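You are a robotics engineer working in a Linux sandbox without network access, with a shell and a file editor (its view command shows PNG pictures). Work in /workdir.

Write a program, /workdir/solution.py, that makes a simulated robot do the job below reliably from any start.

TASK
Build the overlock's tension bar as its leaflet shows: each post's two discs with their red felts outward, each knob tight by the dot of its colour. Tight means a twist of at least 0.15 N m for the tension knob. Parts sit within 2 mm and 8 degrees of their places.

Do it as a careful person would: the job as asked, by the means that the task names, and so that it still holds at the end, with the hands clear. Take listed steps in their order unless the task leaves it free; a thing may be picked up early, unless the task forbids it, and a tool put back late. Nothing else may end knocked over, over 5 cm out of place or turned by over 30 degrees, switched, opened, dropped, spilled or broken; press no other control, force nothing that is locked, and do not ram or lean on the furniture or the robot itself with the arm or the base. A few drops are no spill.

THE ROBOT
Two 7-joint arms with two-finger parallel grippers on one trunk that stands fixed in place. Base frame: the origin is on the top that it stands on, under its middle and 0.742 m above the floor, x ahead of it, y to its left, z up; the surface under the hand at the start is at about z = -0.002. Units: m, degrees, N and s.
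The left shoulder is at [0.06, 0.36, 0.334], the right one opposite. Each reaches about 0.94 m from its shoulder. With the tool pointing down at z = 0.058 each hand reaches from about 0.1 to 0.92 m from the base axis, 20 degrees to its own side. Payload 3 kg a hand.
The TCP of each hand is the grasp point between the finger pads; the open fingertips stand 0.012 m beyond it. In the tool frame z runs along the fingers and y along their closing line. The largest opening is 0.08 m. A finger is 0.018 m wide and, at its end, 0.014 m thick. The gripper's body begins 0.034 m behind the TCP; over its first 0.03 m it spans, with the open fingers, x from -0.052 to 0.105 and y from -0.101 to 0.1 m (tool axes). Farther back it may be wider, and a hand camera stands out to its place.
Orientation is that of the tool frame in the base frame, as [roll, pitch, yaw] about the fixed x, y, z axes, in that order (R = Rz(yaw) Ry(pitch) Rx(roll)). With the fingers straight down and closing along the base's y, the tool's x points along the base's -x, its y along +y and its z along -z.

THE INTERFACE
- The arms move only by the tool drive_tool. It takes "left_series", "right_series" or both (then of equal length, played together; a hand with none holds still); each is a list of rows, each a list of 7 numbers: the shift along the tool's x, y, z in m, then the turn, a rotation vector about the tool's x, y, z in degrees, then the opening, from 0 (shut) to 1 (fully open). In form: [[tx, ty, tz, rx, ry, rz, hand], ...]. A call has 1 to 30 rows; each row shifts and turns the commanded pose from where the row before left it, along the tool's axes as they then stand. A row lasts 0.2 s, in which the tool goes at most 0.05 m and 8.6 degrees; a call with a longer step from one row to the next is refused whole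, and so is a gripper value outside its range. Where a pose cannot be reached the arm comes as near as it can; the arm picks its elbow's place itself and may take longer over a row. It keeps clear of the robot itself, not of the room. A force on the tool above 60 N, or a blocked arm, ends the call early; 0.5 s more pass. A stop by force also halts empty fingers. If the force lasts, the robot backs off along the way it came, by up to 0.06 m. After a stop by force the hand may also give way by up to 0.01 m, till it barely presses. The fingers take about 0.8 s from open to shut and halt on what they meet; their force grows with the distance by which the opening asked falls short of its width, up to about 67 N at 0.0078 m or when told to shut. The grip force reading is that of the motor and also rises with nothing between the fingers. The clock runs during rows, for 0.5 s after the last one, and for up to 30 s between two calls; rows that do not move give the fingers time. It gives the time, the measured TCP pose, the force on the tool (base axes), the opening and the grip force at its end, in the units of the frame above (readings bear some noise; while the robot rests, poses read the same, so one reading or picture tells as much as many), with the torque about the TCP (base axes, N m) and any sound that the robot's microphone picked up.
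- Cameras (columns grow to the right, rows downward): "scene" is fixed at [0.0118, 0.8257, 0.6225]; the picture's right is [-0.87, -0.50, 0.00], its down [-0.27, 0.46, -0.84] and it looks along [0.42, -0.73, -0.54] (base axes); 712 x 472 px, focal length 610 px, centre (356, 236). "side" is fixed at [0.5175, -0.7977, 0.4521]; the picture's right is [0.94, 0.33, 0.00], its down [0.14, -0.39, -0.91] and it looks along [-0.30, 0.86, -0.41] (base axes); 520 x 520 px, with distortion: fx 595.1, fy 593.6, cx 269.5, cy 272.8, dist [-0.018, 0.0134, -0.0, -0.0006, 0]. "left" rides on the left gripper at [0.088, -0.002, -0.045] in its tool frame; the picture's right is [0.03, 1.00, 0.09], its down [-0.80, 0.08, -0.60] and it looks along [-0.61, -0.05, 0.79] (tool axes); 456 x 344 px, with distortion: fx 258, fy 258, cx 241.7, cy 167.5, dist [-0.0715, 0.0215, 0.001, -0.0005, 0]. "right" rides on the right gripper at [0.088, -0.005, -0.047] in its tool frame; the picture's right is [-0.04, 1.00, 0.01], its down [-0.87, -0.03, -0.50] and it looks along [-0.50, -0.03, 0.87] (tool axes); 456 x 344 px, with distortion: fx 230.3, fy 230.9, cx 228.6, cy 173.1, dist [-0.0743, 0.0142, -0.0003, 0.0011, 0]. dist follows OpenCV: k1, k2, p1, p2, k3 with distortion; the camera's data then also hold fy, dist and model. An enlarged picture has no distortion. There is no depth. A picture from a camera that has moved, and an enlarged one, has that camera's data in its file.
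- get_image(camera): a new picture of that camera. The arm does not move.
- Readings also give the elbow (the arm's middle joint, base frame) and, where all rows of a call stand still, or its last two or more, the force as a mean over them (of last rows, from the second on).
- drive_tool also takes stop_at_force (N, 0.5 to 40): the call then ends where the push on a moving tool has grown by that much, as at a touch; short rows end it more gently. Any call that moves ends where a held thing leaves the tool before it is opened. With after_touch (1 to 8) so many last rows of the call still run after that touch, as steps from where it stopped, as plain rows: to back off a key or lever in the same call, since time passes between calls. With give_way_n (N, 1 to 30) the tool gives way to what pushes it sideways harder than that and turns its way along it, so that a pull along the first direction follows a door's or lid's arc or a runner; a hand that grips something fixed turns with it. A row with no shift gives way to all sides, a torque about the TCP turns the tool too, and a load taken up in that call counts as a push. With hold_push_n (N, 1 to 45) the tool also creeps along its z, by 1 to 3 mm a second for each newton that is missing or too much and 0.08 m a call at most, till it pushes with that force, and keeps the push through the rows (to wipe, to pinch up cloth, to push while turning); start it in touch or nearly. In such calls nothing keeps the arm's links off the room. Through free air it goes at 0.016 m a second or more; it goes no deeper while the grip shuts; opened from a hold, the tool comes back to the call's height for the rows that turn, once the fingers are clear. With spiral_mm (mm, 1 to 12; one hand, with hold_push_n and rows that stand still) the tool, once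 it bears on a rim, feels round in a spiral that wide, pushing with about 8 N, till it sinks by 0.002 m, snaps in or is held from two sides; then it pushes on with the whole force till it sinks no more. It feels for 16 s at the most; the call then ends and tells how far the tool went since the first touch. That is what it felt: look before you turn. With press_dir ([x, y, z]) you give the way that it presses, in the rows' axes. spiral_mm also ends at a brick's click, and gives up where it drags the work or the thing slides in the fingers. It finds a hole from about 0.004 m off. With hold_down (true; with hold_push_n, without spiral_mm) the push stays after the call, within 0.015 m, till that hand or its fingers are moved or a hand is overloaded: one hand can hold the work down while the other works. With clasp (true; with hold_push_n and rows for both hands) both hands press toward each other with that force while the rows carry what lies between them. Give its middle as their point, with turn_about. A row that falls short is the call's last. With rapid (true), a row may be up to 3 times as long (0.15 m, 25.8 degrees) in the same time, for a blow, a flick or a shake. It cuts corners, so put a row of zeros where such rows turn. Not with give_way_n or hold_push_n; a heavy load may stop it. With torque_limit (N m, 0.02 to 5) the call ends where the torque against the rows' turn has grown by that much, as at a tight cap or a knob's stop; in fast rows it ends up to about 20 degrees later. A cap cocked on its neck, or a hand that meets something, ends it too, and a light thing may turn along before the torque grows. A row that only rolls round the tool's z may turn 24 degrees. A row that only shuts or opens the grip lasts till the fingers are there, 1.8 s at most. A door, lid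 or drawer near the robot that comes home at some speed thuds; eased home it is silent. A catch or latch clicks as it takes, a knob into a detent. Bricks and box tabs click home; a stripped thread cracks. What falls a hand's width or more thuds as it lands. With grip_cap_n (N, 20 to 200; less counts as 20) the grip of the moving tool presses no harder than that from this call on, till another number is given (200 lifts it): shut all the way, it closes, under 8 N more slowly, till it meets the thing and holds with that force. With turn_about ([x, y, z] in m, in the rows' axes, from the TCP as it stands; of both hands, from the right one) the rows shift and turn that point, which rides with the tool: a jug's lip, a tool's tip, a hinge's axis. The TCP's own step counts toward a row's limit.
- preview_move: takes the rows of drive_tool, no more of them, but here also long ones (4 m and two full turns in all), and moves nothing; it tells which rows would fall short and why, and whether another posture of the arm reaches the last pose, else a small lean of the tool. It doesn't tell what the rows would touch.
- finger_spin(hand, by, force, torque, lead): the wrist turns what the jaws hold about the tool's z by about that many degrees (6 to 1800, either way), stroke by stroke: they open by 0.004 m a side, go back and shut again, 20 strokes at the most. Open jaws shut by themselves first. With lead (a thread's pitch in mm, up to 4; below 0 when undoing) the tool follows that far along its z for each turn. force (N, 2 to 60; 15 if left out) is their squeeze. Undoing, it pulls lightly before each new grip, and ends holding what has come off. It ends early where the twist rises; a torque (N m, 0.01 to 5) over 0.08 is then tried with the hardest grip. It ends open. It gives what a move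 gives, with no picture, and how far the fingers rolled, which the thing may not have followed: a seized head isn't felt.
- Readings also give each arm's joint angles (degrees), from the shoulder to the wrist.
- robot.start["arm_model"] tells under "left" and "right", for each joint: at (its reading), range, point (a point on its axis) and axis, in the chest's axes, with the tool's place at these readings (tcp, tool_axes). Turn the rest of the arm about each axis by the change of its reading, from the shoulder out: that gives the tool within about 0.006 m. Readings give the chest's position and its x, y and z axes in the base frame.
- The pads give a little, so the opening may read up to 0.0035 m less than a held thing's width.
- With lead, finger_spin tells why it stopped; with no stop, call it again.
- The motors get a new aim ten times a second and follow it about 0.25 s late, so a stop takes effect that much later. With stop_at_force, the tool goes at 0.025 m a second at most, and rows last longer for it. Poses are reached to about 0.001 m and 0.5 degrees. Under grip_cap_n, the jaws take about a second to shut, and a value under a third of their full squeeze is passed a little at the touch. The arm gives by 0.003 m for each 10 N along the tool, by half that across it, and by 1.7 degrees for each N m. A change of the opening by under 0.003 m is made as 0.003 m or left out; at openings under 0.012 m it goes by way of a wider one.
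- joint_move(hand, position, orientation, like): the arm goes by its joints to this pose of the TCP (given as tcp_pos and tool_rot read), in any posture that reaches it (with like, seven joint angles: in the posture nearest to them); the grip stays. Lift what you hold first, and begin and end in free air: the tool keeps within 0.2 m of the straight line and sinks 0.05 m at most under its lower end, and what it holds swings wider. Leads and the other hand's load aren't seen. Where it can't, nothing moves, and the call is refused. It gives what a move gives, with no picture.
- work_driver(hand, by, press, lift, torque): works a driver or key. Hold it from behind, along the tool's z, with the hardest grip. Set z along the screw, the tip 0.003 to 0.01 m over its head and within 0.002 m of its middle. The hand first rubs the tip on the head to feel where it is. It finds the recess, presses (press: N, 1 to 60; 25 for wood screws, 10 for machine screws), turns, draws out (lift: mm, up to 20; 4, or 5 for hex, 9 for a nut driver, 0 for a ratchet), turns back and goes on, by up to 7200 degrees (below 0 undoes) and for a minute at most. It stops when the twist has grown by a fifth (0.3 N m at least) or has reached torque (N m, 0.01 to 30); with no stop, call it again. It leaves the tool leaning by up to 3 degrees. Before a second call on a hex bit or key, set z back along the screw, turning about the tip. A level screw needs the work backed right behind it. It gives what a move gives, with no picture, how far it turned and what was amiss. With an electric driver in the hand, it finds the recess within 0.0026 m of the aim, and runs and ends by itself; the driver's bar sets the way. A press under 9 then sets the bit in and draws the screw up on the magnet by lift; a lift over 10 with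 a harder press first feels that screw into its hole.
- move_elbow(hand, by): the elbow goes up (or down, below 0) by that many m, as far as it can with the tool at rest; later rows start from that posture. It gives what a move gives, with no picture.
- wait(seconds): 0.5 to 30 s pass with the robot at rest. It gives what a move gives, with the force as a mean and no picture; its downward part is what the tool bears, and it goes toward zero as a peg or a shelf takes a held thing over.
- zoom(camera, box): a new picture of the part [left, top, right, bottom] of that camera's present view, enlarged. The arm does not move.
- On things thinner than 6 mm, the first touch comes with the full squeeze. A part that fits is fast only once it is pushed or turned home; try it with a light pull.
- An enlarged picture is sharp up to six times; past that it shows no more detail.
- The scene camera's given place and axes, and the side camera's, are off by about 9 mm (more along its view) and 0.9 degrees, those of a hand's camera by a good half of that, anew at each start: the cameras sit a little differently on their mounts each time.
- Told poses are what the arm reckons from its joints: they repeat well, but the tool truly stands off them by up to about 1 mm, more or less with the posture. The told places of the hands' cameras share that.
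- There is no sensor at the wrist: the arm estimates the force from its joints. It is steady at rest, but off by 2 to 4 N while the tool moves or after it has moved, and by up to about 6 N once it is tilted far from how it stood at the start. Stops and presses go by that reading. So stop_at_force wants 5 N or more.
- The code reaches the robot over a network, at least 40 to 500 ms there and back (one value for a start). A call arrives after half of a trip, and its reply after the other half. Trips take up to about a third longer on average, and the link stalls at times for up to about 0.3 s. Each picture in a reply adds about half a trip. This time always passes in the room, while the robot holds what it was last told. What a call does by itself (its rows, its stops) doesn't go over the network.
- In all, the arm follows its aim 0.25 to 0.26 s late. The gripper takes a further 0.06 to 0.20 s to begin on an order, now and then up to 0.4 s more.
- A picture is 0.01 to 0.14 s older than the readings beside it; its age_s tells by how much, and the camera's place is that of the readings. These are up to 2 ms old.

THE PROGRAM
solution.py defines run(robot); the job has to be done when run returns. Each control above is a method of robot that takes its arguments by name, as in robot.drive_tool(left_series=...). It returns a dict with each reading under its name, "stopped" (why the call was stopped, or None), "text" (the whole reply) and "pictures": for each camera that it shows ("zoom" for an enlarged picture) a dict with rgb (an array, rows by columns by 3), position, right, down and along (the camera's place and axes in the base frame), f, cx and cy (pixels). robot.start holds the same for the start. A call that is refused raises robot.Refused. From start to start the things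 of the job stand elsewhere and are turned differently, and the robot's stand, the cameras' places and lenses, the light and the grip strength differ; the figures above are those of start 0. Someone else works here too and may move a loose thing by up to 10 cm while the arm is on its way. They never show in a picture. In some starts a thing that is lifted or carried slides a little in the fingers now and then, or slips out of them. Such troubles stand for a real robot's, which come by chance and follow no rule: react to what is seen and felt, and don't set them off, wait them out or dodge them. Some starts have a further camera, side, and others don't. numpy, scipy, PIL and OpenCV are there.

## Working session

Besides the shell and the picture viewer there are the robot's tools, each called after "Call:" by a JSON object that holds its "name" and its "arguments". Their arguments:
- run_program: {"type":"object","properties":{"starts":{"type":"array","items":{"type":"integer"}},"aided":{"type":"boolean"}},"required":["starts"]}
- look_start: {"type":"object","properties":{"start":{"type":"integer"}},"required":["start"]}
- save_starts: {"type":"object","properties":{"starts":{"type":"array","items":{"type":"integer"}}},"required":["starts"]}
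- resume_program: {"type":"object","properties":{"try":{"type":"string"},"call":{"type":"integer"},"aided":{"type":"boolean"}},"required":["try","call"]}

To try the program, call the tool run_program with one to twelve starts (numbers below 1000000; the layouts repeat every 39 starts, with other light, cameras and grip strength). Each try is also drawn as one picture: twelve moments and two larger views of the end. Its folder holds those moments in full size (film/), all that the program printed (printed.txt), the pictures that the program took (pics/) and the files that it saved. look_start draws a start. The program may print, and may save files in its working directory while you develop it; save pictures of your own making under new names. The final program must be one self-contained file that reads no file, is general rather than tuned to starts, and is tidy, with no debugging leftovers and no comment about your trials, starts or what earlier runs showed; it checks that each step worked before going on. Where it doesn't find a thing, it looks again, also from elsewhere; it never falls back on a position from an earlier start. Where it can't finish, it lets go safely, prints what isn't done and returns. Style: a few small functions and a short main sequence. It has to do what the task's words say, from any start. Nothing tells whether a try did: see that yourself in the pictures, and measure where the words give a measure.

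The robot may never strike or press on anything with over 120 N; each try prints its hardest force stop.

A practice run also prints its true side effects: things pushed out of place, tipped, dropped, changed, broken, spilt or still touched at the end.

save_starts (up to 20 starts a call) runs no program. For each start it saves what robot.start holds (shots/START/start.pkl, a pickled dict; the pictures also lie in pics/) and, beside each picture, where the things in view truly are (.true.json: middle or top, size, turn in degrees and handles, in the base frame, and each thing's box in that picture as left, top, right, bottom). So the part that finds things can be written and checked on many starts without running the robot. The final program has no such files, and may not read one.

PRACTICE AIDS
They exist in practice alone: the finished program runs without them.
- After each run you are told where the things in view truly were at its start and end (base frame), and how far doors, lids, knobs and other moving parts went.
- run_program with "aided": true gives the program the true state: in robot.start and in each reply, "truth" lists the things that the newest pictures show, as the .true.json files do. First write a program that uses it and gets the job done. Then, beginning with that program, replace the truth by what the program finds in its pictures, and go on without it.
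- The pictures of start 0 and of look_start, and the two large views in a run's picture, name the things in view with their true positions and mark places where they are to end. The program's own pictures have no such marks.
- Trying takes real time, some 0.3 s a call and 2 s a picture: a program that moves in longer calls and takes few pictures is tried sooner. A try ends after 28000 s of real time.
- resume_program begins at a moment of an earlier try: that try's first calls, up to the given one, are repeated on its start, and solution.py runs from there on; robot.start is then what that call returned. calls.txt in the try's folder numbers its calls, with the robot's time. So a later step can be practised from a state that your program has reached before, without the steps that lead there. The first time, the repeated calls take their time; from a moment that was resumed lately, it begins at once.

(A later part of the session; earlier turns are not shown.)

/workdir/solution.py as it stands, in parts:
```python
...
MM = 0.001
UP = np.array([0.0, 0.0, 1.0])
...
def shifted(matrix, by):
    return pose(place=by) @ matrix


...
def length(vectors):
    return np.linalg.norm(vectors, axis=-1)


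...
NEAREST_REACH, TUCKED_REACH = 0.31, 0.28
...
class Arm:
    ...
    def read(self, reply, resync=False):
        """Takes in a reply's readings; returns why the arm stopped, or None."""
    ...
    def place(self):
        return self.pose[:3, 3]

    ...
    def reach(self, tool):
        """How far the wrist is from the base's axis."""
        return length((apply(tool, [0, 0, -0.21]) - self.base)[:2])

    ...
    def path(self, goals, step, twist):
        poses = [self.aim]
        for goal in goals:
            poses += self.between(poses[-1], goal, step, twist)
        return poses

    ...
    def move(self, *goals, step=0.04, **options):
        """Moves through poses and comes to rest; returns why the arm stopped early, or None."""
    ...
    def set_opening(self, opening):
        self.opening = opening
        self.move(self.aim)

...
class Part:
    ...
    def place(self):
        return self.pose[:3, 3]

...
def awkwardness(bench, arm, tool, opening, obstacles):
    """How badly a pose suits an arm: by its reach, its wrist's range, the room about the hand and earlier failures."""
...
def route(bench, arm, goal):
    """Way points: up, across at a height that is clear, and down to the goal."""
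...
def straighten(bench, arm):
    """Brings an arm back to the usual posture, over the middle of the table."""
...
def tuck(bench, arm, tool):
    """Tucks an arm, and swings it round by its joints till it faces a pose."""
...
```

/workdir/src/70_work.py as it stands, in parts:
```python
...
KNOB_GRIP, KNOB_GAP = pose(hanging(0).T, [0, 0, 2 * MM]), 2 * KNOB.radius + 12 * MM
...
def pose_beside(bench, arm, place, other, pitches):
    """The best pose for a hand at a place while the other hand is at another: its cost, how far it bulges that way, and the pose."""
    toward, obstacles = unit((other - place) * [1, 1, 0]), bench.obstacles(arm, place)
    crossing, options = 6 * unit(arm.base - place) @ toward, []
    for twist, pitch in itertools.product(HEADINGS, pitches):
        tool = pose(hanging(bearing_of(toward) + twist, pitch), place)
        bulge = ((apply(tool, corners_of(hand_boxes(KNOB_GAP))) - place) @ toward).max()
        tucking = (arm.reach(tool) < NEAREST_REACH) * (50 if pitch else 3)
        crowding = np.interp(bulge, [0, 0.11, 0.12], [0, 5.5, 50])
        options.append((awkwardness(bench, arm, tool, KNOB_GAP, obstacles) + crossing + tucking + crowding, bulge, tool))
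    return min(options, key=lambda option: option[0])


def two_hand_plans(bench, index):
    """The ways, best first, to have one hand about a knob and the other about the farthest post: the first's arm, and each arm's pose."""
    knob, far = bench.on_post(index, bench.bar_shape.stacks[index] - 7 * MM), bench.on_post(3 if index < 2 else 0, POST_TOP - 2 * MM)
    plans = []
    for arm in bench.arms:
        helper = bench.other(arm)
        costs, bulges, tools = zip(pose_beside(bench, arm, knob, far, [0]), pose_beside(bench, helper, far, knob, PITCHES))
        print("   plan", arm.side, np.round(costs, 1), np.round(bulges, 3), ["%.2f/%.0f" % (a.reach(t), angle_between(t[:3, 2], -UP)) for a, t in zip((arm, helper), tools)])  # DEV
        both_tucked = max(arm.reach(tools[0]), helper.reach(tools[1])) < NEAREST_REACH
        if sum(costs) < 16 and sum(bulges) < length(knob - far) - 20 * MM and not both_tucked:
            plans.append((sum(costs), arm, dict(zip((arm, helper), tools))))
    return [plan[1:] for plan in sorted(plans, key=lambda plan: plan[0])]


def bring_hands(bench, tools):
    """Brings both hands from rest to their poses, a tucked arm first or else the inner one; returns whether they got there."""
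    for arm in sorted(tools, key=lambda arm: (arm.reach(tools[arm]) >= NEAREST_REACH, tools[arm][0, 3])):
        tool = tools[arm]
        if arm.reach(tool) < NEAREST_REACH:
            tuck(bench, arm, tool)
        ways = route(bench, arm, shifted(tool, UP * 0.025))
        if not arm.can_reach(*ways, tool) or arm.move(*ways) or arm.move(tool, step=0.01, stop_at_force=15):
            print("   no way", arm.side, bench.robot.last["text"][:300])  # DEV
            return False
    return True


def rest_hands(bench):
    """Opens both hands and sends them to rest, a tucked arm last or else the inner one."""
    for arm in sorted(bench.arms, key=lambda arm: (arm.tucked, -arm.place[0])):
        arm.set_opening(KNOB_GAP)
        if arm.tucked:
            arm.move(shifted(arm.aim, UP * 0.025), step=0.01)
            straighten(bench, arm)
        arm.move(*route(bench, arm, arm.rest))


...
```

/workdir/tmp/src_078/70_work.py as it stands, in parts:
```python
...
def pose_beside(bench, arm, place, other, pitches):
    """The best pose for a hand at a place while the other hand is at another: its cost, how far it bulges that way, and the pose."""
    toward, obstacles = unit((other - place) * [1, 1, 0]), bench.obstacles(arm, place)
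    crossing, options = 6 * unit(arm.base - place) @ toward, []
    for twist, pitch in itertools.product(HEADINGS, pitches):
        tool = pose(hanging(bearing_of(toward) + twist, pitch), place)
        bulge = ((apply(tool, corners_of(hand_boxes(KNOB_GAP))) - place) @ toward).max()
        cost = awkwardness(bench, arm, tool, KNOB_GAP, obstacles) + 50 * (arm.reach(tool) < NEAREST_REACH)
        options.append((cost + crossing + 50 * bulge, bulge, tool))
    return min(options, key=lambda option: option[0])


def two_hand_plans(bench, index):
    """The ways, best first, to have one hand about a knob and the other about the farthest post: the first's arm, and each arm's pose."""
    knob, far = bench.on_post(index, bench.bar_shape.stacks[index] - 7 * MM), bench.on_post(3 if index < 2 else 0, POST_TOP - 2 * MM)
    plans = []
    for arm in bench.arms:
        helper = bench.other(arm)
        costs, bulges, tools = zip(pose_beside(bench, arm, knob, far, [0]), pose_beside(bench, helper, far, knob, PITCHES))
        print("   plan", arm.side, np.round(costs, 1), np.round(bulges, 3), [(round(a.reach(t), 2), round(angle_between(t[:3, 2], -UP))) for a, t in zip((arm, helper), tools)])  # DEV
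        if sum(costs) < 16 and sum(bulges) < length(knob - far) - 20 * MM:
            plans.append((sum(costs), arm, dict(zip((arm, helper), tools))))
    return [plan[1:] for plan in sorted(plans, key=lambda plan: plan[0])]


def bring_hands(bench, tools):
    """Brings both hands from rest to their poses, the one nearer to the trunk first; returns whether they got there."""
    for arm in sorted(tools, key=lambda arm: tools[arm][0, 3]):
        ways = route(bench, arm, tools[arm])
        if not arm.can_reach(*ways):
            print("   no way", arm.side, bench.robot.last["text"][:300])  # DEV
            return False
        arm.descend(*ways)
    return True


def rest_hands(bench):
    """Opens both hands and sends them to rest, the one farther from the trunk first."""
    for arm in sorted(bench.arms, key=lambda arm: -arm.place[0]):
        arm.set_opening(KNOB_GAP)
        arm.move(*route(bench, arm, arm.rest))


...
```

```bash
cd /workdir; cat > tmp/e1.py <<'EOF'
import sys; sys.path.insert(0, 'tools')
p='src/70_work.py'; s=open(p).read()
def rep(a,b):
    global s
    assert s.count(a)==1, a
    s=s.replace(a,b)
rep('''        tucking = (arm.reach(tool) < NEAREST_REACH) * (50 if pitch else 3)
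        crowding = np.interp(bulge, [0, 0.11, 0.12], [0, 5.5, 50])
        options.append((awkwardness(bench, arm, tool, KNOB_GAP, obstacles) + crossing + tucking + crowding, bulge, tool))
''','''        cost = awkwardness(bench, arm, tool, KNOB_GAP, obstacles) + 50 * (arm.reach(tool) < NEAREST_REACH)
        options.append((cost + crossing + np.interp(bulge, [0, 0.11, 0.12], [0, 5.5, 50]), bulge, tool))
''')
rep('''        both_tucked = max(arm.reach(tools[0]), helper.reach(tools[1])) < NEAREST_REACH
        if sum(costs) < 16 and sum(bulges) < length(knob - far) - 20 * MM and not both_tucked:
''','''        if sum(costs) < 16 and sum(bulges) < length(knob - far) - 20 * MM:
''')
rep('''    """Brings both hands from rest to their poses, a tucked arm first or else the inner one; returns whether they got there."""
    for arm in sorted(tools, key=lambda arm: (arm.reach(tools[arm]) >= NEAREST_REACH, tools[arm][0, 3])):
        tool = tools[arm]
        if arm.reach(tool) < NEAREST_REACH:
            tuck(bench, arm, tool)
        ways = route(bench, arm, shifted(tool, UP * 0.025))
''','''    """Brings both hands from rest to their poses, the one nearer to the trunk first; returns whether they got there."""
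    for arm, tool in sorted(tools.items(), key=lambda item: item[1][0, 3]):
        ways = route(bench, arm, shifted(tool, UP * 0.025))
''')
rep('''    """Opens both hands and sends them to rest, a tucked arm last or else the inner one."""
    for arm in sorted(bench.arms, key=lambda arm: (arm.tucked, -arm.place[0])):
        arm.set_opening(KNOB_GAP)
        if arm.tucked:
            arm.move(shifted(arm.aim, UP * 0.025), step=0.01)
            straighten(bench, arm)
''','''    """Opens both hands and sends them to rest, the one farther from the trunk first."""
    for arm in sorted(bench.arms, key=lambda arm: -arm.place[0]):
        arm.set_opening(KNOB_GAP)
''')
open(p,'w').write(s)
EOF
python tmp/e1.py; ./build.sh final; cp solution.py tmp/final_v7.py; rm -rf tmp/src_084; cp -r src tmp/src_084; grep -n -i -E "DEV|STOP\b|truth|open\(|pickle" solution.py; diff tmp/final_v6.py solution.py; ls runs | sed 's/.*start//' | sort -n | uniq | awk '$1>4000' | tr '\n' ' '
```

```text
1594 solution.py
936c936
<     for x, y in [(0.3, 0.08), (0.25, 0), (0.33, -0.1), (0.27, 0.2)]:
---
>     for x, y in [(0.3, 0.08), (0.25, 0), (0.33, -0.1), (0.27, 0.2), (0.22, -0.2), (0.19, -0.07), (0.19, 0.07), (0.35, 0.03)]:
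1468,1470c1468
<     twist = loaded - arm.twist
<     arm.roll([-6] * 2)
<     return twist
---
>     return loaded - arm.twist
1481c1479
<         options.append((cost + crossing + 50 * bulge, bulge, tool))
---
>         options.append((cost + crossing + np.interp(bulge, [0, 0.11, 0.12], [0, 5.5, 50]), bulge, tool))
1499,1501c1497,1499
<     for arm in sorted(tools, key=lambda arm: tools[arm][0, 3]):
<         ways = route(bench, arm, tools[arm])
<         if not arm.can_reach(*ways):
---
>     for arm, tool in sorted(tools.items(), key=lambda item: item[1][0, 3]):
>         ways = route(bench, arm, shifted(tool, UP * 0.025))
>         if not arm.can_reach(*ways, tool) or arm.move(*ways) or arm.move(tool, step=0.01, stop_at_force=15):
1503d1500
<         arm.descend(*ways)
1514,1515c1511,1512
< def hold_bar(bench, index):
<     """Readies one hand for a knob and, where there is room for both, lets the other one hold the bar by its farthest post."""
---
> def cinch_held(bench, index):
>     """Cinches a knob while the other hand holds the bar by its farthest post; returns whether the twist was reached that way."""
1517,1522d1513
<     for arm, tools in two_hand_plans(bench, index):
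<         rest_hands(bench)
<         if bring_hands(bench, tools):
<             bench.arm = arm
<             bench.other(arm).set_opening(0)
<             return
1524c1515,1536
<     hover_over(bench, index)
---
>     for arm, tools in two_hand_plans(bench, index):
>         try:
>             if bring_hands(bench, tools):
>                 bench.arm = arm
>                 bench.other(arm).set_opening(0)
>                 knob = follow_knob(bench, index)
>                 require(knob, "it got away from the fingers")
>                 for margin in TWIST_MARGINS[1:]:
>                     if cinch(arm, knob) > TIGHT + margin:
>                         return True
>                     arm.roll([-8] * 2)
>         finally:
>             rest_hands(bench)
>     return False
> 
> 
> def lift_off(bench, index):
>     """Lifts the open hand off a knob; returns by how many degrees the bar has turned since it was last measured."""
>     along = bench.bar[:3, 0]
>     bench.arm.go(shifted(bench.arm.aim, UP * 0.035), step=0.01)
>     refit_bar(bench, index, range(-30, 31, 5))
>     return angle_between(along, bench.bar[:3, 0])
1528c1540,1541
<     """Screws a knob down until the twist is measured with a margin; one that has come off is put on again first."""
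---
>     """Screws a knob down until the twist is measured with a margin, with the other hand's help where the bar turns along.
>     A knob that has come off is put on again first."""
1531,1543c1544,1554
<     knob, arm = screw_down(bench, index), bench.arm
<     arm.roll([-8] * 8)
<     twist = cinch(arm, knob)
<     arm.go(shifted(arm.aim, UP * 0.035), step=0.01)
<     if twist > TIGHT + TWIST_MARGINS[0]:
<         return
<     refit_bar(bench, index, range(-30, 1, 5))
<     try:
<         hold_bar(bench, index)
<         knob = follow_knob(bench, index)
<         require(knob and any(cinch(bench.arm, knob) > TIGHT + margin for margin in TWIST_MARGINS[1:]), "it is not tight yet")
<     finally:
<         rest_hands(bench)
---
>     knob = screw_down(bench, index)
>     bench.arm.roll([-8] * 8)
>     lift_off(bench, index)
>     for margin in TWIST_MARGINS:
>         twist, turned = cinch(bench.arm, knob), lift_off(bench, index)
>         if twist > TIGHT + margin:
>             return
>         if turned > 4:
>             require(cinch_held(bench, index) or twist > TIGHT, "the bar turns along with it")
>             return
>     raise Trouble("it is not tight yet")
4056 4090 
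```

Call:
{"name": "run_program", "arguments": {"starts": [5033,5035,5037,5038,5040,5041,5057,5059,5060,5061,5062,5063]}}

```text
start 5033: the program ran to its end; ended at 1647 s after 804 calls; force stops 0; side effects: none; picture: runs/084_start5033/film.png
truly, at the start (base frame, m): tension bar middle [0.264, 0.065, 0.024], turned -10.0 degrees; tension disc middle [0.347, -0.141, 0.013], turned -69.0 degrees; tension disc middle [0.432, -0.114, 0.013], turned -78.0 degrees; needle spring middle [0.3, 0.398, 0.01], turned 50.0 degrees; tension disc middle [0.449, -0.163, 0.013], turned 121.0 degrees; tension disc middle [0.363, -0.191, 0.013], turned -68.0 degrees; needle spring middle [0.249, 0.416, 0.01], turned -152.0 degrees; tension disc middle [0.379, -0.24, 0.013], turned 113.0 degrees; tension disc middle [0.465, -0.212, 0.013], turned -71.0 degrees; looper spring middle [0.238, 0.262, 0.01], turned 171.0 degrees; tension disc middle [0.481, -0.262, 0.013], turned 103.0 degrees; tension disc middle [0.396, -0.29, 0.013], turned 128.0 degrees; looper spring middle [0.198, 0.292, 0.01], turned -159.0 degrees; tension knob middle [0.251, 0.369, 0.011], turned -5.0 degrees; tension knob middle [0.294, 0.453, 0.011], turned -43.0 degrees; tension knob middle [0.468, -0.286, 0.011], turned 119.0 degrees
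truly, at the end (base frame, m): tension bar middle [0.262, 0.064, 0.024], turned -10.0 degrees; tension disc middle [0.171, 0.083, 0.026], turned -65.0 degrees; tension disc middle [0.232, 0.072, 0.03], turned -76.0 degrees; needle spring middle [0.171, 0.083, 0.04], turned 41.0 degrees; tension disc middle [0.354, 0.051, 0.026], turned 126.0 degrees; tension disc middle [0.171, 0.083, 0.03], turned -63.0 degrees; needle spring middle [0.232, 0.072, 0.04], turned -74.0 degrees; tension disc middle [0.232, 0.072, 0.026], turned 133.0 degrees; tension disc middle [0.293, 0.061, 0.03], turned -50.0 degrees; looper spring middle [0.293, 0.062, 0.04], turned 132.0 degrees; tension disc middle [0.293, 0.062, 0.026], turned 123.0 degrees; tension disc middle [0.355, 0.051, 0.03], turned 148.0 degrees; looper spring middle [0.355, 0.052, 0.04], turned 113.0 degrees; tension knob middle [0.171, 0.083, 0.057], turned 72.0 degrees; tension knob middle [0.232, 0.072, 0.057], turned 126.0 degrees; tension knob middle [0.293, 0.062, 0.057], turned -129.0 degrees

start 5035: the program ran to its end; ended at 1560 s after 756 calls; force stops 0; side effects: none; picture: runs/084_start5035/film.png
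truly, at the start (base frame, m): tension bar middle [0.274, 0.033, 0.025], turned -73.0 degrees; tension disc middle [0.376, -0.134, 0.013], turned 78.0 degrees; tension disc middle [0.463, -0.116, 0.013], turned -76.0 degrees; needle spring middle [0.24, 0.23, 0.01], turned 114.0 degrees; tension disc middle [0.475, -0.166, 0.013], turned -95.0 degrees; tension disc middle [0.387, -0.185, 0.013], turned 93.0 degrees; needle spring middle [0.291, 0.297, 0.01], turned -88.0 degrees; tension disc middle [0.399, -0.236, 0.013], turned 106.0 degrees; tension disc middle [0.486, -0.216, 0.013], turned 90.0 degrees; looper spring middle [0.261, 0.339, 0.01], turned -128.0 degrees; tension disc middle [0.498, -0.267, 0.013], turned -85.0 degrees; tension disc middle [0.41, -0.287, 0.013], turned -61.0 degrees; looper spring middle [0.438, -0.321, 0.002], turned -4.0 degrees; tension knob middle [0.31, 0.403, 0.012], turned 13.0 degrees; tension knob middle [0.402, 0.247, 0.012], turned -120.0 degrees; tension knob middle [0.329, 0.241, 0.012], turned 120.0 degrees
truly, at the end (base frame, m): tension bar middle [0.278, 0.035, 0.025], turned -76.0 degrees; tension disc middle [0.259, 0.125, 0.026], turned -161.0 degrees; tension disc middle [0.288, 0.005, 0.03], turned -143.0 degrees; needle spring middle [0.274, 0.065, 0.04], turned -173.0 degrees; tension disc middle [0.273, 0.065, 0.026], turned 35.0 degrees; tension disc middle [0.259, 0.126, 0.03], turned -144.0 degrees; needle spring middle [0.259, 0.126, 0.04], turned -9.0 degrees; tension disc middle [0.288, 0.006, 0.026], turned 60.0 degrees; tension disc middle [0.304, -0.055, 0.03], turned 37.0 degrees; looper spring middle [0.304, -0.055, 0.04], turned 82.0 degrees; tension disc middle [0.304, -0.055, 0.026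], turned -142.0 degrees; tension disc middle [0.273, 0.065, 0.03], turned 58.0 degrees; looper spring middle [0.289, 0.006, 0.04], turned -34.0 degrees; tension knob middle [0.259, 0.125, 0.057], turned -166.0 degrees; tension knob middle [0.274, 0.065, 0.057], turned 169.0 degrees; tension knob middle [0.289, 0.005, 0.057], turned 116.0 degrees
the black spring on the red post: it is no longer where it was
the white spring on the blue post: it lies differently

start 5037: the program ran to its end; ended at 1604 s after 767 calls; force stops 0; side effects: none; picture: runs/084_start5037/film.png
truly, at the start (base frame, m): tension bar middle [0.259, -0.081, 0.025], turned -178.0 degrees; tension disc middle [0.38, 0.34, 0.014], turned -111.0 degrees; tension disc middle [0.468, 0.323, 0.014], turned 77.0 degrees; needle spring middle [0.229, -0.217, 0.011], turned 175.0 degrees; tension disc middle [0.459, 0.273, 0.014], turned 86.0 degrees; tension disc middle [0.37, 0.289, 0.014], turned 86.0 degrees; needle spring middle [0.271, -0.395, 0.003], turned -17.0 degrees; tension disc middle [0.361, 0.238, 0.014], turned 76.0 degrees; tension disc middle [0.45, 0.222, 0.014], turned -113.0 degrees; looper spring middle [0.28, -0.276, 0.011], turned 66.0 degrees; tension disc middle [0.441, 0.171, 0.014], turned 58.0 degrees; tension disc middle [0.352, 0.187, 0.014], turned -84.0 degrees; looper spring middle [0.273, -0.316, 0.011], turned 5.0 degrees; tension knob middle [0.34, -0.379, 0.012], turned 136.0 degrees; tension knob middle [0.369, -0.299, 0.012], turned 10.0 degrees; tension knob middle [0.319, -0.204, 0.012], turned 57.0 degrees
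truly, at the end (base frame, m): tension bar middle [0.256, -0.071, 0.025], turned -179.0 degrees; tension disc middle [0.224, -0.074, 0.027], turned -157.0 degrees; tension disc middle [0.163, -0.075, 0.031], turned 30.0 degrees; needle spring middle [0.348, -0.073, 0.041], turned -156.0 degrees; tension disc middle [0.286, -0.073, 0.027], turned 59.0 degrees; tension disc middle [0.349, -0.073, 0.031], turned 58.0 degrees; needle spring middle [0.287, -0.073, 0.041], turned -111.0 degrees; tension disc middle [0.348, -0.072, 0.027], turned 69.0 degrees; tension disc middle [0.224, -0.074, 0.031], turned -143.0 degrees; looper spring middle [0.224, -0.074, 0.041], turned 113.0 degrees; tension disc middle [0.163, -0.075, 0.027], turned 26.0 degrees; tension disc middle [0.286, -0.073, 0.031], turned -99.0 degrees; looper spring middle [0.163, -0.075, 0.041], turned 24.0 degrees; tension knob middle [0.349, -0.073, 0.058], turned -179.0 degrees; tension knob middle [0.287, -0.073, 0.058], turned -175.0 degrees; tension knob middle [0.225, -0.074, 0.058], turned -146.0 degrees
the black spring on the red post: this is a white spring
the green knob on the green post: it lies differently

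start 5038: the program ran to its end; ended at 1597 s after 807 calls; force stops 0; side effects: none; picture: runs/084_start5038/film.png
truly, at the start (base frame, m): tension bar middle [0.249, 0.087, 0.024], turned -83.0 degrees; tension disc middle [0.236, 0.466, 0.013], turned 62.0 degrees; tension disc middle [0.324, 0.444, 0.013], turned 83.0 degrees; needle spring middle [0.302, -0.179, 0.01], turned -63.0 degrees; tension disc middle [0.311, 0.394, 0.013], turned 98.0 degrees; tension disc middle [0.223, 0.416, 0.013], turned -123.0 degrees; needle spring middle [0.317, -0.088, 0.002], turned -90.0 degrees; tension disc middle [0.21, 0.366, 0.013], turned 65.0 degrees; tension disc middle [0.297, 0.343, 0.013], turned 86.0 degrees; looper spring middle [0.272, -0.103, 0.002], turned -107.0 degrees; tension disc middle [0.283, 0.293, 0.013], turned 67.0 degrees; tension disc middle [0.196, 0.316, 0.013], turned -108.0 degrees; looper spring middle [0.405, -0.149, 0.01], turned 27.0 degrees; tension knob middle [0.445, -0.123, 0.011], turned -54.0 degrees; tension knob middle [0.345, -0.146, 0.011], turned 3.0 degrees; tension knob middle [0.452, -0.286, 0.011], turned -138.0 degrees
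truly, at the end (base frame, m): tension bar middle [0.249, 0.088, 0.024], turned -83.0 degrees; tension disc middle [0.256, 0.058, 0.025], turned 40.0 degrees; tension disc middle [0.263, -0.004, 0.029], turned -135.0 degrees; needle spring middle [0.241, 0.181, 0.039], turned -59.0 degrees; tension disc middle [0.263, -0.003, 0.025], turned -120.0 degrees; tension disc middle [0.248, 0.119, 0.029], turned -113.0 degrees; needle spring middle [0.248, 0.119, 0.039], turned -9.0 degrees; tension disc middle [0.249, 0.119, 0.025], turned 59.0 degrees; tension disc middle [0.242, 0.181, 0.029], turned 154.0 degrees; looper spring middle [0.263, -0.003, 0.039], turned -176.0 degrees; tension disc middle [0.241, 0.182, 0.025], turned 133.0 degrees; tension disc middle [0.256, 0.058, 0.029], turned -70.0 degrees; looper spring middle [0.256, 0.058, 0.039], turned 139.0 degrees; tension knob middle [0.241, 0.181, 0.057], turned -160.0 degrees; tension knob middle [0.249, 0.12, 0.057], turned -152.0 degrees; tension knob middle [0.256, 0.058, 0.057], turned 166.0 degrees

start 5040: the program ran to its end; ended at 1594 s after 720 calls; force stops 0; side effects: none; picture: runs/084_start5040/film.png
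truly, at the start (base frame, m): tension bar middle [0.266, 0.019, 0.024], turned -26.0 degrees; tension disc middle [0.292, 0.362, 0.013], turned 102.0 degrees; tension disc middle [0.382, 0.367, 0.013], turned -67.0 degrees; needle spring middle [0.493, -0.298, 0.01], turned -23.0 degrees; tension disc middle [0.385, 0.316, 0.013], turned 107.0 degrees; tension disc middle [0.296, 0.31, 0.013], turned -61.0 degrees; needle spring middle [0.35, -0.19, 0.01], turned 29.0 degrees; tension disc middle [0.299, 0.257, 0.013], turned -80.0 degrees; tension disc middle [0.389, 0.264, 0.013], turned 107.0 degrees; looper spring middle [0.407, -0.17, 0.01], turned 35.0 degrees; tension disc middle [0.392, 0.212, 0.013], turned 93.0 degrees; tension disc middle [0.303, 0.206, 0.013], turned -99.0 degrees; looper spring middle [0.333, -0.259, 0.01], turned 165.0 degrees; tension knob middle [0.449, -0.17, 0.011], turned -34.0 degrees; tension knob middle [0.452, -0.304, 0.011], turned 145.0 degrees; tension knob middle [0.479, -0.221, 0.011], turned -42.0 degrees
truly, at the end (base frame, m): tension bar middle [0.265, 0.02, 0.024], turned -25.0 degrees; tension disc middle [0.181, 0.062, 0.026], turned 43.0 degrees; tension disc middle [0.351, -0.015, 0.03], turned -152.0 degrees; needle spring middle [0.238, 0.036, 0.04], turned 12.0 degrees; tension disc middle [0.238, 0.036, 0.026], turned 23.0 degrees; tension disc middle [0.237, 0.036, 0.03], turned -115.0 degrees; needle spring middle [0.182, 0.061, 0.04], turned 19.0 degrees; tension disc middle [0.294, 0.011, 0.026], turned -138.0 degrees; tension disc middle [0.295, 0.01, 0.03], turned 22.0 degrees; looper spring middle [0.295, 0.011, 0.04], turned 54.0 degrees; tension disc middle [0.351, -0.016, 0.026], turned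 23.0 degrees; tension disc middle [0.182, 0.062, 0.03], turned -138.0 degrees; looper spring middle [0.351, -0.015, 0.04], turned 135.0 degrees; tension knob middle [0.182, 0.062, 0.057], turned 72.0 degrees; tension knob middle [0.238, 0.036, 0.057], turned -126.0 degrees; tension knob middle [0.294, 0.01, 0.057], turned 86.0 degrees

start 5041: the program ran to its end; ended at 1476 s after 776 calls; force stops 0; side effects: none; picture: runs/084_start5041/film.png
truly, at the start (base frame, m): tension bar middle [0.423, 0.02, 0.023], turned -108.0 degrees; tension disc middle [0.429, 0.35, 0.011], turned 91.0 degrees; tension disc middle [0.518, 0.335, 0.011], turned 67.0 degrees; needle spring middle [0.245, -0.18, 0.008], turned 85.0 degrees; tension disc middle [0.509, 0.284, 0.011], turned 87.0 degrees; tension disc middle [0.42, 0.299, 0.011], turned 68.0 degrees; needle spring middle [0.258, -0.217, 0.008], turned 88.0 degrees; tension disc middle [0.411, 0.247, 0.011], turned 72.0 degrees; tension disc middle [0.5, 0.233, 0.011], turned 89.0 degrees; looper spring middle [0.303, -0.218, 0.008], turned 91.0 degrees; tension disc middle [0.492, 0.181, 0.011], turned -121.0 degrees; tension disc middle [0.402, 0.196, 0.011], turned -111.0 degrees; looper spring middle [0.434, -0.307, 0.0], turned 106.0 degrees; tension knob middle [0.418, -0.206, 0.01], turned -75.0 degrees; tension knob middle [0.35, -0.284, 0.01], turned -100.0 degrees; tension knob middle [0.346, -0.204, 0.01], turned -70.0 degrees
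truly, at the end (base frame, m): tension bar middle [0.419, 0.02, 0.023], turned -109.0 degrees; tension disc middle [0.432, 0.048, 0.024], turned 117.0 degrees; tension disc middle [0.391, -0.068, 0.028], turned 94.0 degrees; needle spring middle [0.452, 0.107, 0.038], turned 172.0 degrees; tension disc middle [0.391, -0.068, 0.024], turned 129.0 degrees; tension disc middle [0.432, 0.049, 0.028], turned 108.0 degrees; needle spring middle [0.432, 0.048, 0.038], turned -159.0 degrees; tension disc middle [0.452, 0.107, 0.024], turned 112.0 degrees; tension disc middle [0.411, -0.01, 0.028], turned 131.0 degrees; looper spring middle [0.391, -0.068, 0.038], turned -177.0 degrees; tension disc middle [0.412, -0.01, 0.024], turned -78.0 degrees; tension disc middle [0.453, 0.107, 0.028], turned -54.0 degrees; looper spring middle [0.411, -0.01, 0.038], turned -82.0 degrees; tension knob middle [0.453, 0.107, 0.055], turned 148.0 degrees; tension knob middle [0.432, 0.048, 0.055], turned 73.0 degrees; tension knob middle [0.411, -0.01, 0.055], turned 107.0 degrees

start 5057: the program ran to its end; ended at 1608 s after 757 calls; force stops 0; side effects: none; picture: runs/084_start5057/film.png
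truly, at the start (base frame, m): tension bar middle [0.256, 0.028, 0.029], turned -176.0 degrees; tension disc middle [0.35, -0.195, 0.018], turned -105.0 degrees; tension disc middle [0.44, -0.185, 0.018], turned 79.0 degrees; needle spring middle [0.397, 0.343, 0.015], turned 81.0 degrees; tension disc middle [0.446, -0.236, 0.018], turned -97.0 degrees; tension disc middle [0.356, -0.246, 0.018], turned -101.0 degrees; needle spring middle [0.296, 0.178, 0.015], turned -145.0 degrees; tension disc middle [0.362, -0.298, 0.018], turned -77.0 degrees; tension disc middle [0.451, -0.289, 0.018], turned -80.0 degrees; looper spring middle [0.293, -0.251, 0.007], turned 166.0 degrees; tension disc middle [0.457, -0.34, 0.018], turned 87.0 degrees; tension disc middle [0.367, -0.349, 0.018], turned 100.0 degrees; looper spring middle [0.328, 0.28, 0.015], turned 136.0 degrees; tension knob middle [0.441, 0.327, 0.016], turned -116.0 degrees; tension knob middle [0.412, -0.17, 0.016], turned -177.0 degrees; tension knob middle [0.362, 0.203, 0.016], turned -136.0 degrees
truly, at the end (base frame, m): tension bar middle [0.258, 0.024, 0.029], turned -176.0 degrees; tension disc middle [0.351, 0.027, 0.031], turned -86.0 degrees; tension disc middle [0.166, 0.015, 0.035], turned 83.0 degrees; needle spring middle [0.289, 0.024, 0.044], turned 38.0 degrees; tension disc middle [0.227, 0.019, 0.031], turned -50.0 degrees; tension disc middle [0.289, 0.023, 0.035], turned -62.0 degrees; needle spring middle [0.351, 0.027, 0.045], turned -155.0 degrees; tension disc middle [0.289, 0.023, 0.031], turned -63.0 degrees; tension disc middle [0.227, 0.019, 0.035], turned -30.0 degrees; looper spring middle [0.166, 0.015, 0.044], turned 163.0 degrees; tension disc middle [0.166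, 0.014, 0.031], turned -89.0 degrees; tension disc middle [0.351, 0.028, 0.035], turned 43.0 degrees; looper spring middle [0.227, 0.019, 0.044], turned 114.0 degrees; tension knob middle [0.351, 0.027, 0.062], turned -34.0 degrees; tension knob middle [0.289, 0.023, 0.062], turned -70.0 degrees; tension knob middle [0.227, 0.019, 0.062], turned -57.0 degrees
the yellow knob on the yellow post: it is no longer where it was

start 5059: the program ran to its end; ended at 1727 s after 875 calls; force stops 0; side effects: none; picture: runs/084_start5059/film.png
truly, at the start (base frame, m): tension bar middle [0.299, 0.033, 0.024], turned 111.0 degrees; tension disc middle [0.341, -0.198, 0.013], turned -84.0 degrees; tension disc middle [0.43, -0.197, 0.013], turned 83.0 degrees; needle spring middle [0.238, 0.328, 0.01], turned -171.0 degrees; tension disc middle [0.431, -0.249, 0.013], turned 95.0 degrees; tension disc middle [0.341, -0.25, 0.013], turned 72.0 degrees; needle spring middle [0.398, 0.244, 0.01], turned 142.0 degrees; tension disc middle [0.341, -0.302, 0.013], turned -78.0 degrees; tension disc middle [0.431, -0.302, 0.013], turned -93.0 degrees; looper spring middle [0.249, 0.411, 0.01], turned 89.0 degrees; tension disc middle [0.432, -0.354, 0.013], turned 85.0 degrees; tension disc middle [0.342, -0.354, 0.013], turned -72.0 degrees; looper spring middle [0.378, 0.331, 0.01], turned 39.0 degrees; tension knob middle [0.293, 0.325, 0.011], turned 163.0 degrees; tension knob middle [0.331, 0.272, 0.011], turned 13.0 degrees; tension knob middle [0.343, 0.407, 0.011], turned 165.0 degrees
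truly, at the end (base frame, m): tension bar middle [0.296, 0.032, 0.024], turned 111.0 degrees; tension disc middle [0.326, -0.056, 0.026], turned -132.0 degrees; tension disc middle [0.282, 0.059, 0.03], turned 30.0 degrees; needle spring middle [0.327, -0.056, 0.039], turned 58.0 degrees; tension disc middle [0.282, 0.059, 0.026], turned 55.0 degrees; tension disc middle [0.304, 0.002, 0.03], turned 19.0 degrees; needle spring middle [0.304, 0.002, 0.039], turned 43.0 degrees; tension disc middle [0.304, 0.001, 0.026], turned -135.0 degrees; tension disc middle [0.259, 0.117, 0.03], turned 43.0 degrees; looper spring middle [0.26, 0.117, 0.04], turned 110.0 degrees; tension disc middle [0.259, 0.117, 0.026], turned -120.0 degrees; tension disc middle [0.327, -0.056, 0.03], turned 55.0 degrees; looper spring middle [0.282, 0.06, 0.039], turned -120.0 degrees; tension knob middle [0.327, -0.056, 0.057], turned 154.0 degrees; tension knob middle [0.304, 0.002, 0.057], turned 20.0 degrees; tension knob middle [0.282, 0.06, 0.057], turned -90.0 degrees
the upper disc on the yellow post: it does not go over the post
the upper disc on the green post: it is not to be seen in the fingers
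the upper disc on the green post: it is not to be seen in the fingers
the upper disc on the green post: it is not to be seen in the fingers
the upper disc on the green post: it is not to be seen in the fingers

start 5060: the program ran to its end; ended at 1534 s after 738 calls; force stops 0; side effects: none; picture: runs/084_start5060/film.png
truly, at the start (base frame, m): tension bar middle [0.257, 0.045, 0.03], turned 2.0 degrees; tension disc middle [0.34, -0.22, 0.019], turned -73.0 degrees; tension disc middle [0.43, -0.228, 0.019], turned 81.0 degrees; needle spring middle [0.239, 0.191, 0.016], turned -118.0 degrees; tension disc middle [0.425, -0.28, 0.019], turned -77.0 degrees; tension disc middle [0.336, -0.272, 0.019], turned 69.0 degrees; needle spring middle [0.329, -0.175, 0.008], turned 82.0 degrees; tension disc middle [0.33, -0.324, 0.019], turned 79.0 degrees; tension disc middle [0.42, -0.332, 0.019], turned -84.0 degrees; looper spring middle [0.376, 0.35, 0.016], turned -40.0 degrees; tension disc middle [0.415, -0.384, 0.019], turned -97.0 degrees; tension disc middle [0.326, -0.375, 0.019], turned -105.0 degrees; looper spring middle [0.287, 0.266, 0.016], turned 101.0 degrees; tension knob middle [0.359, 0.214, 0.017], turned 41.0 degrees; tension knob middle [0.406, -0.181, 0.009], turned 42.0 degrees; tension knob middle [0.35, 0.283, 0.017], turned -123.0 degrees
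truly, at the end (base frame, m): tension bar middle [0.258, 0.041, 0.03], turned 2.0 degrees; tension disc middle [0.165, 0.04, 0.031], turned -89.0 degrees; tension disc middle [0.351, 0.047, 0.035], turned 110.0 degrees; needle spring middle [0.227, 0.043, 0.045], turned -149.0 degrees; tension disc middle [0.227, 0.042, 0.031], turned -45.0 degrees; tension disc middle [0.227, 0.042, 0.035], turned 85.0 degrees; needle spring middle [0.164, 0.041, 0.045], turned 103.0 degrees; tension disc middle [0.351, 0.047, 0.031], turned 111.0 degrees; tension disc middle [0.289, 0.044, 0.035], turned -36.0 degrees; looper spring middle [0.289, 0.045, 0.045], turned -81.0 degrees; tension disc middle [0.289, 0.044, 0.031], turned -69.0 degrees; tension disc middle [0.164, 0.04, 0.035], turned 139.0 degrees; looper spring middle [0.35, 0.047, 0.045], turned 84.0 degrees; tension knob middle [0.165, 0.04, 0.063], turned 19.0 degrees; tension knob middle [0.227, 0.042, 0.063], turned 146.0 degrees; tension knob middle [0.289, 0.045, 0.063], turned -45.0 degrees

start 5061: the program ran to its end; ended at 1590 s after 790 calls; force stops 0; side effects: none; picture: runs/084_start5061/film.png
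truly, at the start (base frame, m): tension bar middle [0.242, 0.028, 0.022], turned -106.0 degrees; tension disc middle [0.251, 0.39, 0.011], turned 84.0 degrees; tension disc middle [0.339, 0.371, 0.011], turned 89.0 degrees; needle spring middle [0.204, -0.236, 0.0], turned -139.0 degrees; tension disc middle [0.328, 0.32, 0.011], turned 80.0 degrees; tension disc middle [0.24, 0.339, 0.011], turned -88.0 degrees; needle spring middle [0.366, -0.363, 0.008], turned -155.0 degrees; tension disc middle [0.229, 0.288, 0.011], turned -116.0 degrees; tension disc middle [0.317, 0.269, 0.011], turned -94.0 degrees; looper spring middle [0.22, -0.296, 0.008], turned 138.0 degrees; tension disc middle [0.306, 0.218, 0.011], turned 77.0 degrees; tension disc middle [0.218, 0.237, 0.011], turned 65.0 degrees; looper spring middle [0.245, -0.255, 0.008], turned -7.0 degrees; tension knob middle [0.332, -0.334, 0.009], turned -18.0 degrees; tension knob middle [0.307, -0.176, 0.009], turned 28.0 degrees; tension knob middle [0.37, -0.279, 0.009], turned -44.0 degrees
truly, at the end (base frame, m): tension bar middle [0.238, 0.032, 0.022], turned -108.0 degrees; tension disc middle [0.231, 0.002, 0.023], turned 48.0 degrees; tension disc middle [0.269, 0.12, 0.027], turned 161.0 degrees; needle spring middle [0.251, 0.061, 0.037], turned -178.0 degrees; tension disc middle [0.212, -0.057, 0.023], turned 123.0 degrees; tension disc middle [0.212, -0.057, 0.027], turned -86.0 degrees; needle spring middle [0.269, 0.12, 0.037], turned -130.0 degrees; tension disc middle [0.27, 0.12, 0.023], turned -84.0 degrees; tension disc middle [0.231, 0.002, 0.027], turned -52.0 degrees; looper spring middle [0.231, 0.002, 0.037], turned 97.0 degrees; tension disc middle [0.25, 0.061, 0.023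], turned 140.0 degrees; tension disc middle [0.25, 0.06, 0.027], turned 92.0 degrees; looper spring middle [0.212, -0.057, 0.037], turned -69.0 degrees; tension knob middle [0.269, 0.12, 0.055], turned 42.0 degrees; tension knob middle [0.25, 0.061, 0.055], turned -159.0 degrees; tension knob middle [0.231, 0.002, 0.055], turned 179.0 degrees

start 5062: the program ran to its end; ended at 1799 s after 860 calls; force stops 0; side effects: none; picture: runs/084_start5062/film.png
truly, at the start (base frame, m): tension bar middle [0.254, -0.047, 0.027], turned 5.0 degrees; tension disc middle [0.346, 0.386, 0.016], turned 55.0 degrees; tension disc middle [0.435, 0.369, 0.016], turned 95.0 degrees; needle spring middle [0.392, -0.376, 0.013], turned -38.0 degrees; tension disc middle [0.426, 0.318, 0.016], turned 88.0 degrees; tension disc middle [0.337, 0.334, 0.016], turned -94.0 degrees; needle spring middle [0.231, -0.319, 0.013], turned 127.0 degrees; tension disc middle [0.328, 0.283, 0.016], turned -101.0 degrees; tension disc middle [0.416, 0.267, 0.016], turned 61.0 degrees; looper spring middle [0.411, -0.236, 0.013], turned -46.0 degrees; tension disc middle [0.407, 0.216, 0.016], turned 71.0 degrees; tension disc middle [0.319, 0.232, 0.016], turned 87.0 degrees; looper spring middle [0.288, -0.304, 0.013], turned -103.0 degrees; tension knob middle [0.343, -0.319, 0.015], turned 36.0 degrees; tension knob middle [0.371, -0.235, 0.015], turned 172.0 degrees; tension knob middle [0.415, -0.194, 0.015], turned 32.0 degrees
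truly, at the end (base frame, m): tension bar middle [0.251, -0.036, 0.027], turned 4.0 degrees; tension disc middle [0.219, -0.034, 0.029], turned 104.0 degrees; tension disc middle [0.343, -0.026, 0.033], turned 54.0 degrees; needle spring middle [0.22, -0.035, 0.043], turned 83.0 degrees; tension disc middle [0.343, -0.026, 0.029], turned 46.0 degrees; tension disc middle [0.22, -0.034, 0.033], turned -119.0 degrees; needle spring middle [0.157, -0.039, 0.043], turned -139.0 degrees; tension disc middle [0.158, -0.039, 0.029], turned -78.0 degrees; tension disc middle [0.281, -0.03, 0.033], turned 33.0 degrees; looper spring middle [0.343, -0.026, 0.043], turned 21.0 degrees; tension disc middle [0.282, -0.031, 0.029], turned 61.0 degrees; tension disc middle [0.158, -0.039, 0.033], turned 103.0 degrees; looper spring middle [0.281, -0.031, 0.043], turned -67.0 degrees; tension knob middle [0.158, -0.039, 0.06], turned 120.0 degrees; tension knob middle [0.22, -0.035, 0.06], turned -55.0 degrees; tension knob middle [0.282, -0.031, 0.06], turned -142.0 degrees
the black spring on the red post: it lies differently
the black spring on the red post: it lies differently
the yellow knob on the yellow post: it is no longer where it was
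the yellow knob on the yellow post: it is no longer where it was

start 5063: the program ran to its end; ended at 1877 s after 910 calls; force stops 0; side effects: none; picture: runs/084_start5063/film.png
truly, at the start (base frame, m): tension bar middle [0.324, -0.012, 0.028], turned -162.0 degrees; tension disc middle [0.301, 0.307, 0.017], turned 103.0 degrees; tension disc middle [0.391, 0.309, 0.017], turned -105.0 degrees; needle spring middle [0.462, -0.375, 0.014], turned -158.0 degrees; tension disc middle [0.392, 0.256, 0.017], turned -99.0 degrees; tension disc middle [0.302, 0.255, 0.017], turned 111.0 degrees; needle spring middle [0.334, -0.431, 0.006], turned -83.0 degrees; tension disc middle [0.303, 0.203, 0.017], turned -87.0 degrees; tension disc middle [0.393, 0.205, 0.017], turned -96.0 degrees; looper spring middle [0.28, -0.432, 0.007], turned -4.0 degrees; tension disc middle [0.394, 0.153, 0.017], turned -108.0 degrees; tension disc middle [0.304, 0.15, 0.017], turned -81.0 degrees; looper spring middle [0.272, -0.234, 0.014], turned -30.0 degrees; tension knob middle [0.394, -0.345, 0.016], turned -167.0 degrees; tension knob middle [0.461, -0.228, 0.016], turned 5.0 degrees; tension knob middle [0.41, -0.441, 0.008], turned -48.0 degrees
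truly, at the end (base frame, m): tension bar middle [0.322, -0.008, 0.028], turned -164.0 degrees; tension disc middle [0.412, 0.015, 0.03], turned 85.0 degrees; tension disc middle [0.293, -0.019, 0.034], turned -121.0 degrees; needle spring middle [0.412, 0.015, 0.044], turned -49.0 degrees; tension disc middle [0.233, -0.036, 0.03], turned -114.0 degrees; tension disc middle [0.412, 0.015, 0.034], turned 72.0 degrees; needle spring middle [0.353, -0.002, 0.044], turned -157.0 degrees; tension disc middle [0.352, -0.002, 0.03], turned -90.0 degrees; tension disc middle [0.233, -0.036, 0.034], turned -97.0 degrees; looper spring middle [0.233, -0.036, 0.044], turned 129.0 degrees; tension disc middle [0.293, -0.019, 0.03], turned -106.0 degrees; tension disc middle [0.352, -0.001, 0.034], turned -81.0 degrees; looper spring middle [0.293, -0.019, 0.044], turned 30.0 degrees; tension knob middle [0.412, 0.015, 0.061], turned 5.0 degrees; tension knob middle [0.352, -0.002, 0.061], turned -166.0 degrees; tension knob middle [0.293, -0.019, 0.061], turned 120.0 degrees
the white spring on the blue post: it is no longer where it was
the white spring on the blue post: it lies differently
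the white spring on the blue post: it had to be stood upright first
the yellow knob on the yellow post: it is no longer where it was
```

```bash
cd /workdir; cat tools/ends.py; python tools/ends.py 084; ls runs/084_start5059; ls runs/084_start5059/film
```

```text
import glob,json,sys
sys.path.insert(0,'/workdir/tools')
from dev import *
ims=[]
for d in sorted(glob.glob('runs/%s*'%sys.argv[1])):
    fs=sorted(glob.glob(d+'/pics/*zoom*.png'),key=lambda f:int(f.split('/')[-1].split('_')[0]))
    a=cv2.resize(cv2.imread(fs[-1]),(200,150))
    f=cv2.imread(d+'/film.png')[600:1000,18:620]
    hsv=cv2.cvtColor(f,cv2.COLOR_BGR2HSV)
    b=cv2.resize(f[100:310,150:430],(200,150),interpolation=cv2.INTER_AREA)
    ims.append(bgr(np.hstack([a,b])[...,::-1],d.split('start')[1]))
mont(ims,'tmp/a.png',4)
calls.txt
film
film.png
pics
printed.txt
solution.py
00_0s.png
01_55s.png
02_95s.png
03_150s.png
04_233s.png
05_333s.png
06_515s.png
07_675s.png
08_875s.png
09_1103s.png
10_1355s.png
11_1727s.png
```

View /workdir/tmp/a.png

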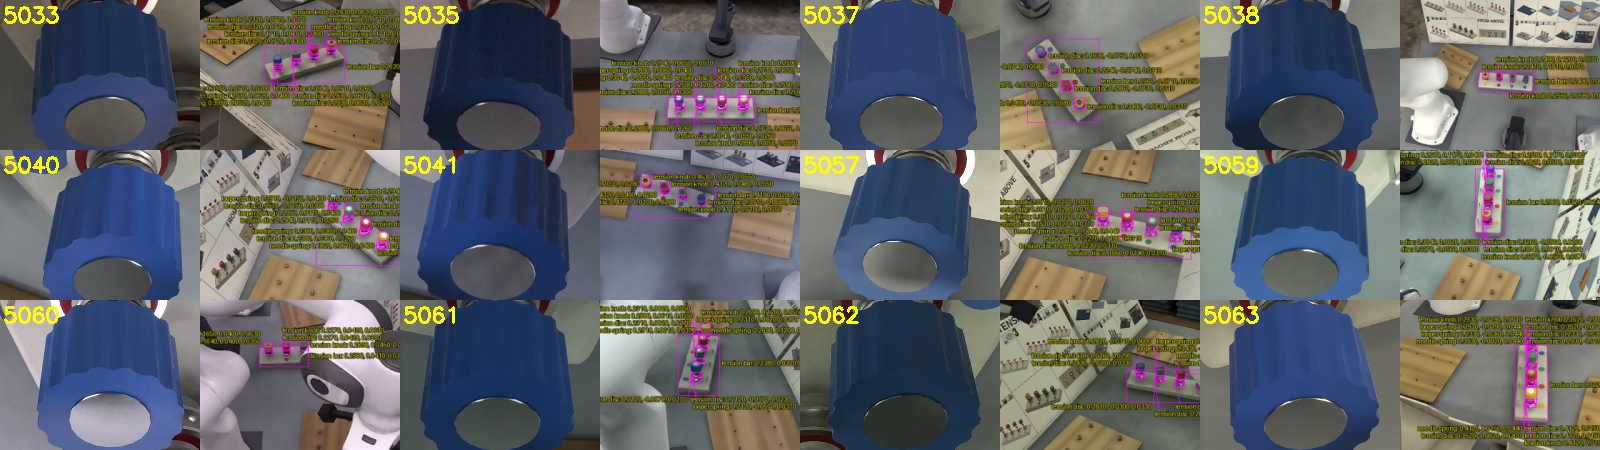

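```bash
cd /workdir; cmp solution.py tmp/final_v7.py && echo same; cat runs/084_start5059/printed.txt | cut -c1-300 | head -20; head -5 runs/084_start5059/calls.txt; tail -25 runs/084_start5059/calls.txt | cut -c1-220; ls runs/084_start5059/pics | wc -l; cat tools/pics.py
```

```text
same
the upper disc on the yellow post: it does not go over the post
the upper disc on the green post: it is not to be seen in the fingers
the upper disc on the green post: it is not to be seen in the fingers
the upper disc on the green post: it is not to be seen in the fingers
the upper disc on the green post: it is not to be seen in the fingers
1 0.1 s get_image
2 0.3 s get_image
3 2.5 s drive_tool
4 3.5 s move_elbow
5 4.3 s joint_move
847 1595.8 s finger_spin
848 1596.8 s drive_tool
849 1597.1 s zoom
850 1598.3 s drive_tool
851 1649.7 s finger_spin
852 1650.8 s drive_tool
853 1651.1 s zoom
854 1652.3 s drive_tool
855 1700.9 s finger_spin
856 1702.0 s drive_tool
857 1702.2 s zoom
858 1704.6 s drive_tool
859 1706.2 s drive_tool
860 1706.4 s zoom
861 1706.6 s zoom
862 1706.9 s zoom
863 1711.8 s drive_tool
864 1713.1 s drive_tool
865 1716.1 s drive_tool
866 1718.2 s drive_tool
867 1719.9 s drive_tool
868 1720.1 s zoom
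869 1720.3 s zoom
870 1720.5 s zoom
871 1726.9 s drive_tool
718
import sys,glob,json; sys.path.insert(0,'/workdir/tools')
from dev import *
d=sys.argv[1]; fs=sorted(glob.glob(d+'/pics/*.png'),key=lambda f:int(f.split('/')[-1].split('_')[0]))
num=lambda f:int(f.split('/')[-1].split('_')[0])
sel=[]
for a in sys.argv[2:]:
    if a.startswith('last'): sel+=fs[-int(a[4:]):]
    else: sel+=[f for f in fs if int(a.split('-')[0])<=num(f)<=int(a.split('-')[-1])]
ims=[]
for f in sel:
    j=json.load(open(f[:-3]+'json')); print(num(f),j['position'],j['along'])
    ims.append(bgr(cv2.resize(cv2.imread(f)[...,::-1],(400,300)),num(f)))
mont(ims,'/workdir/tmp/a.png',min(4,len(ims)))
```

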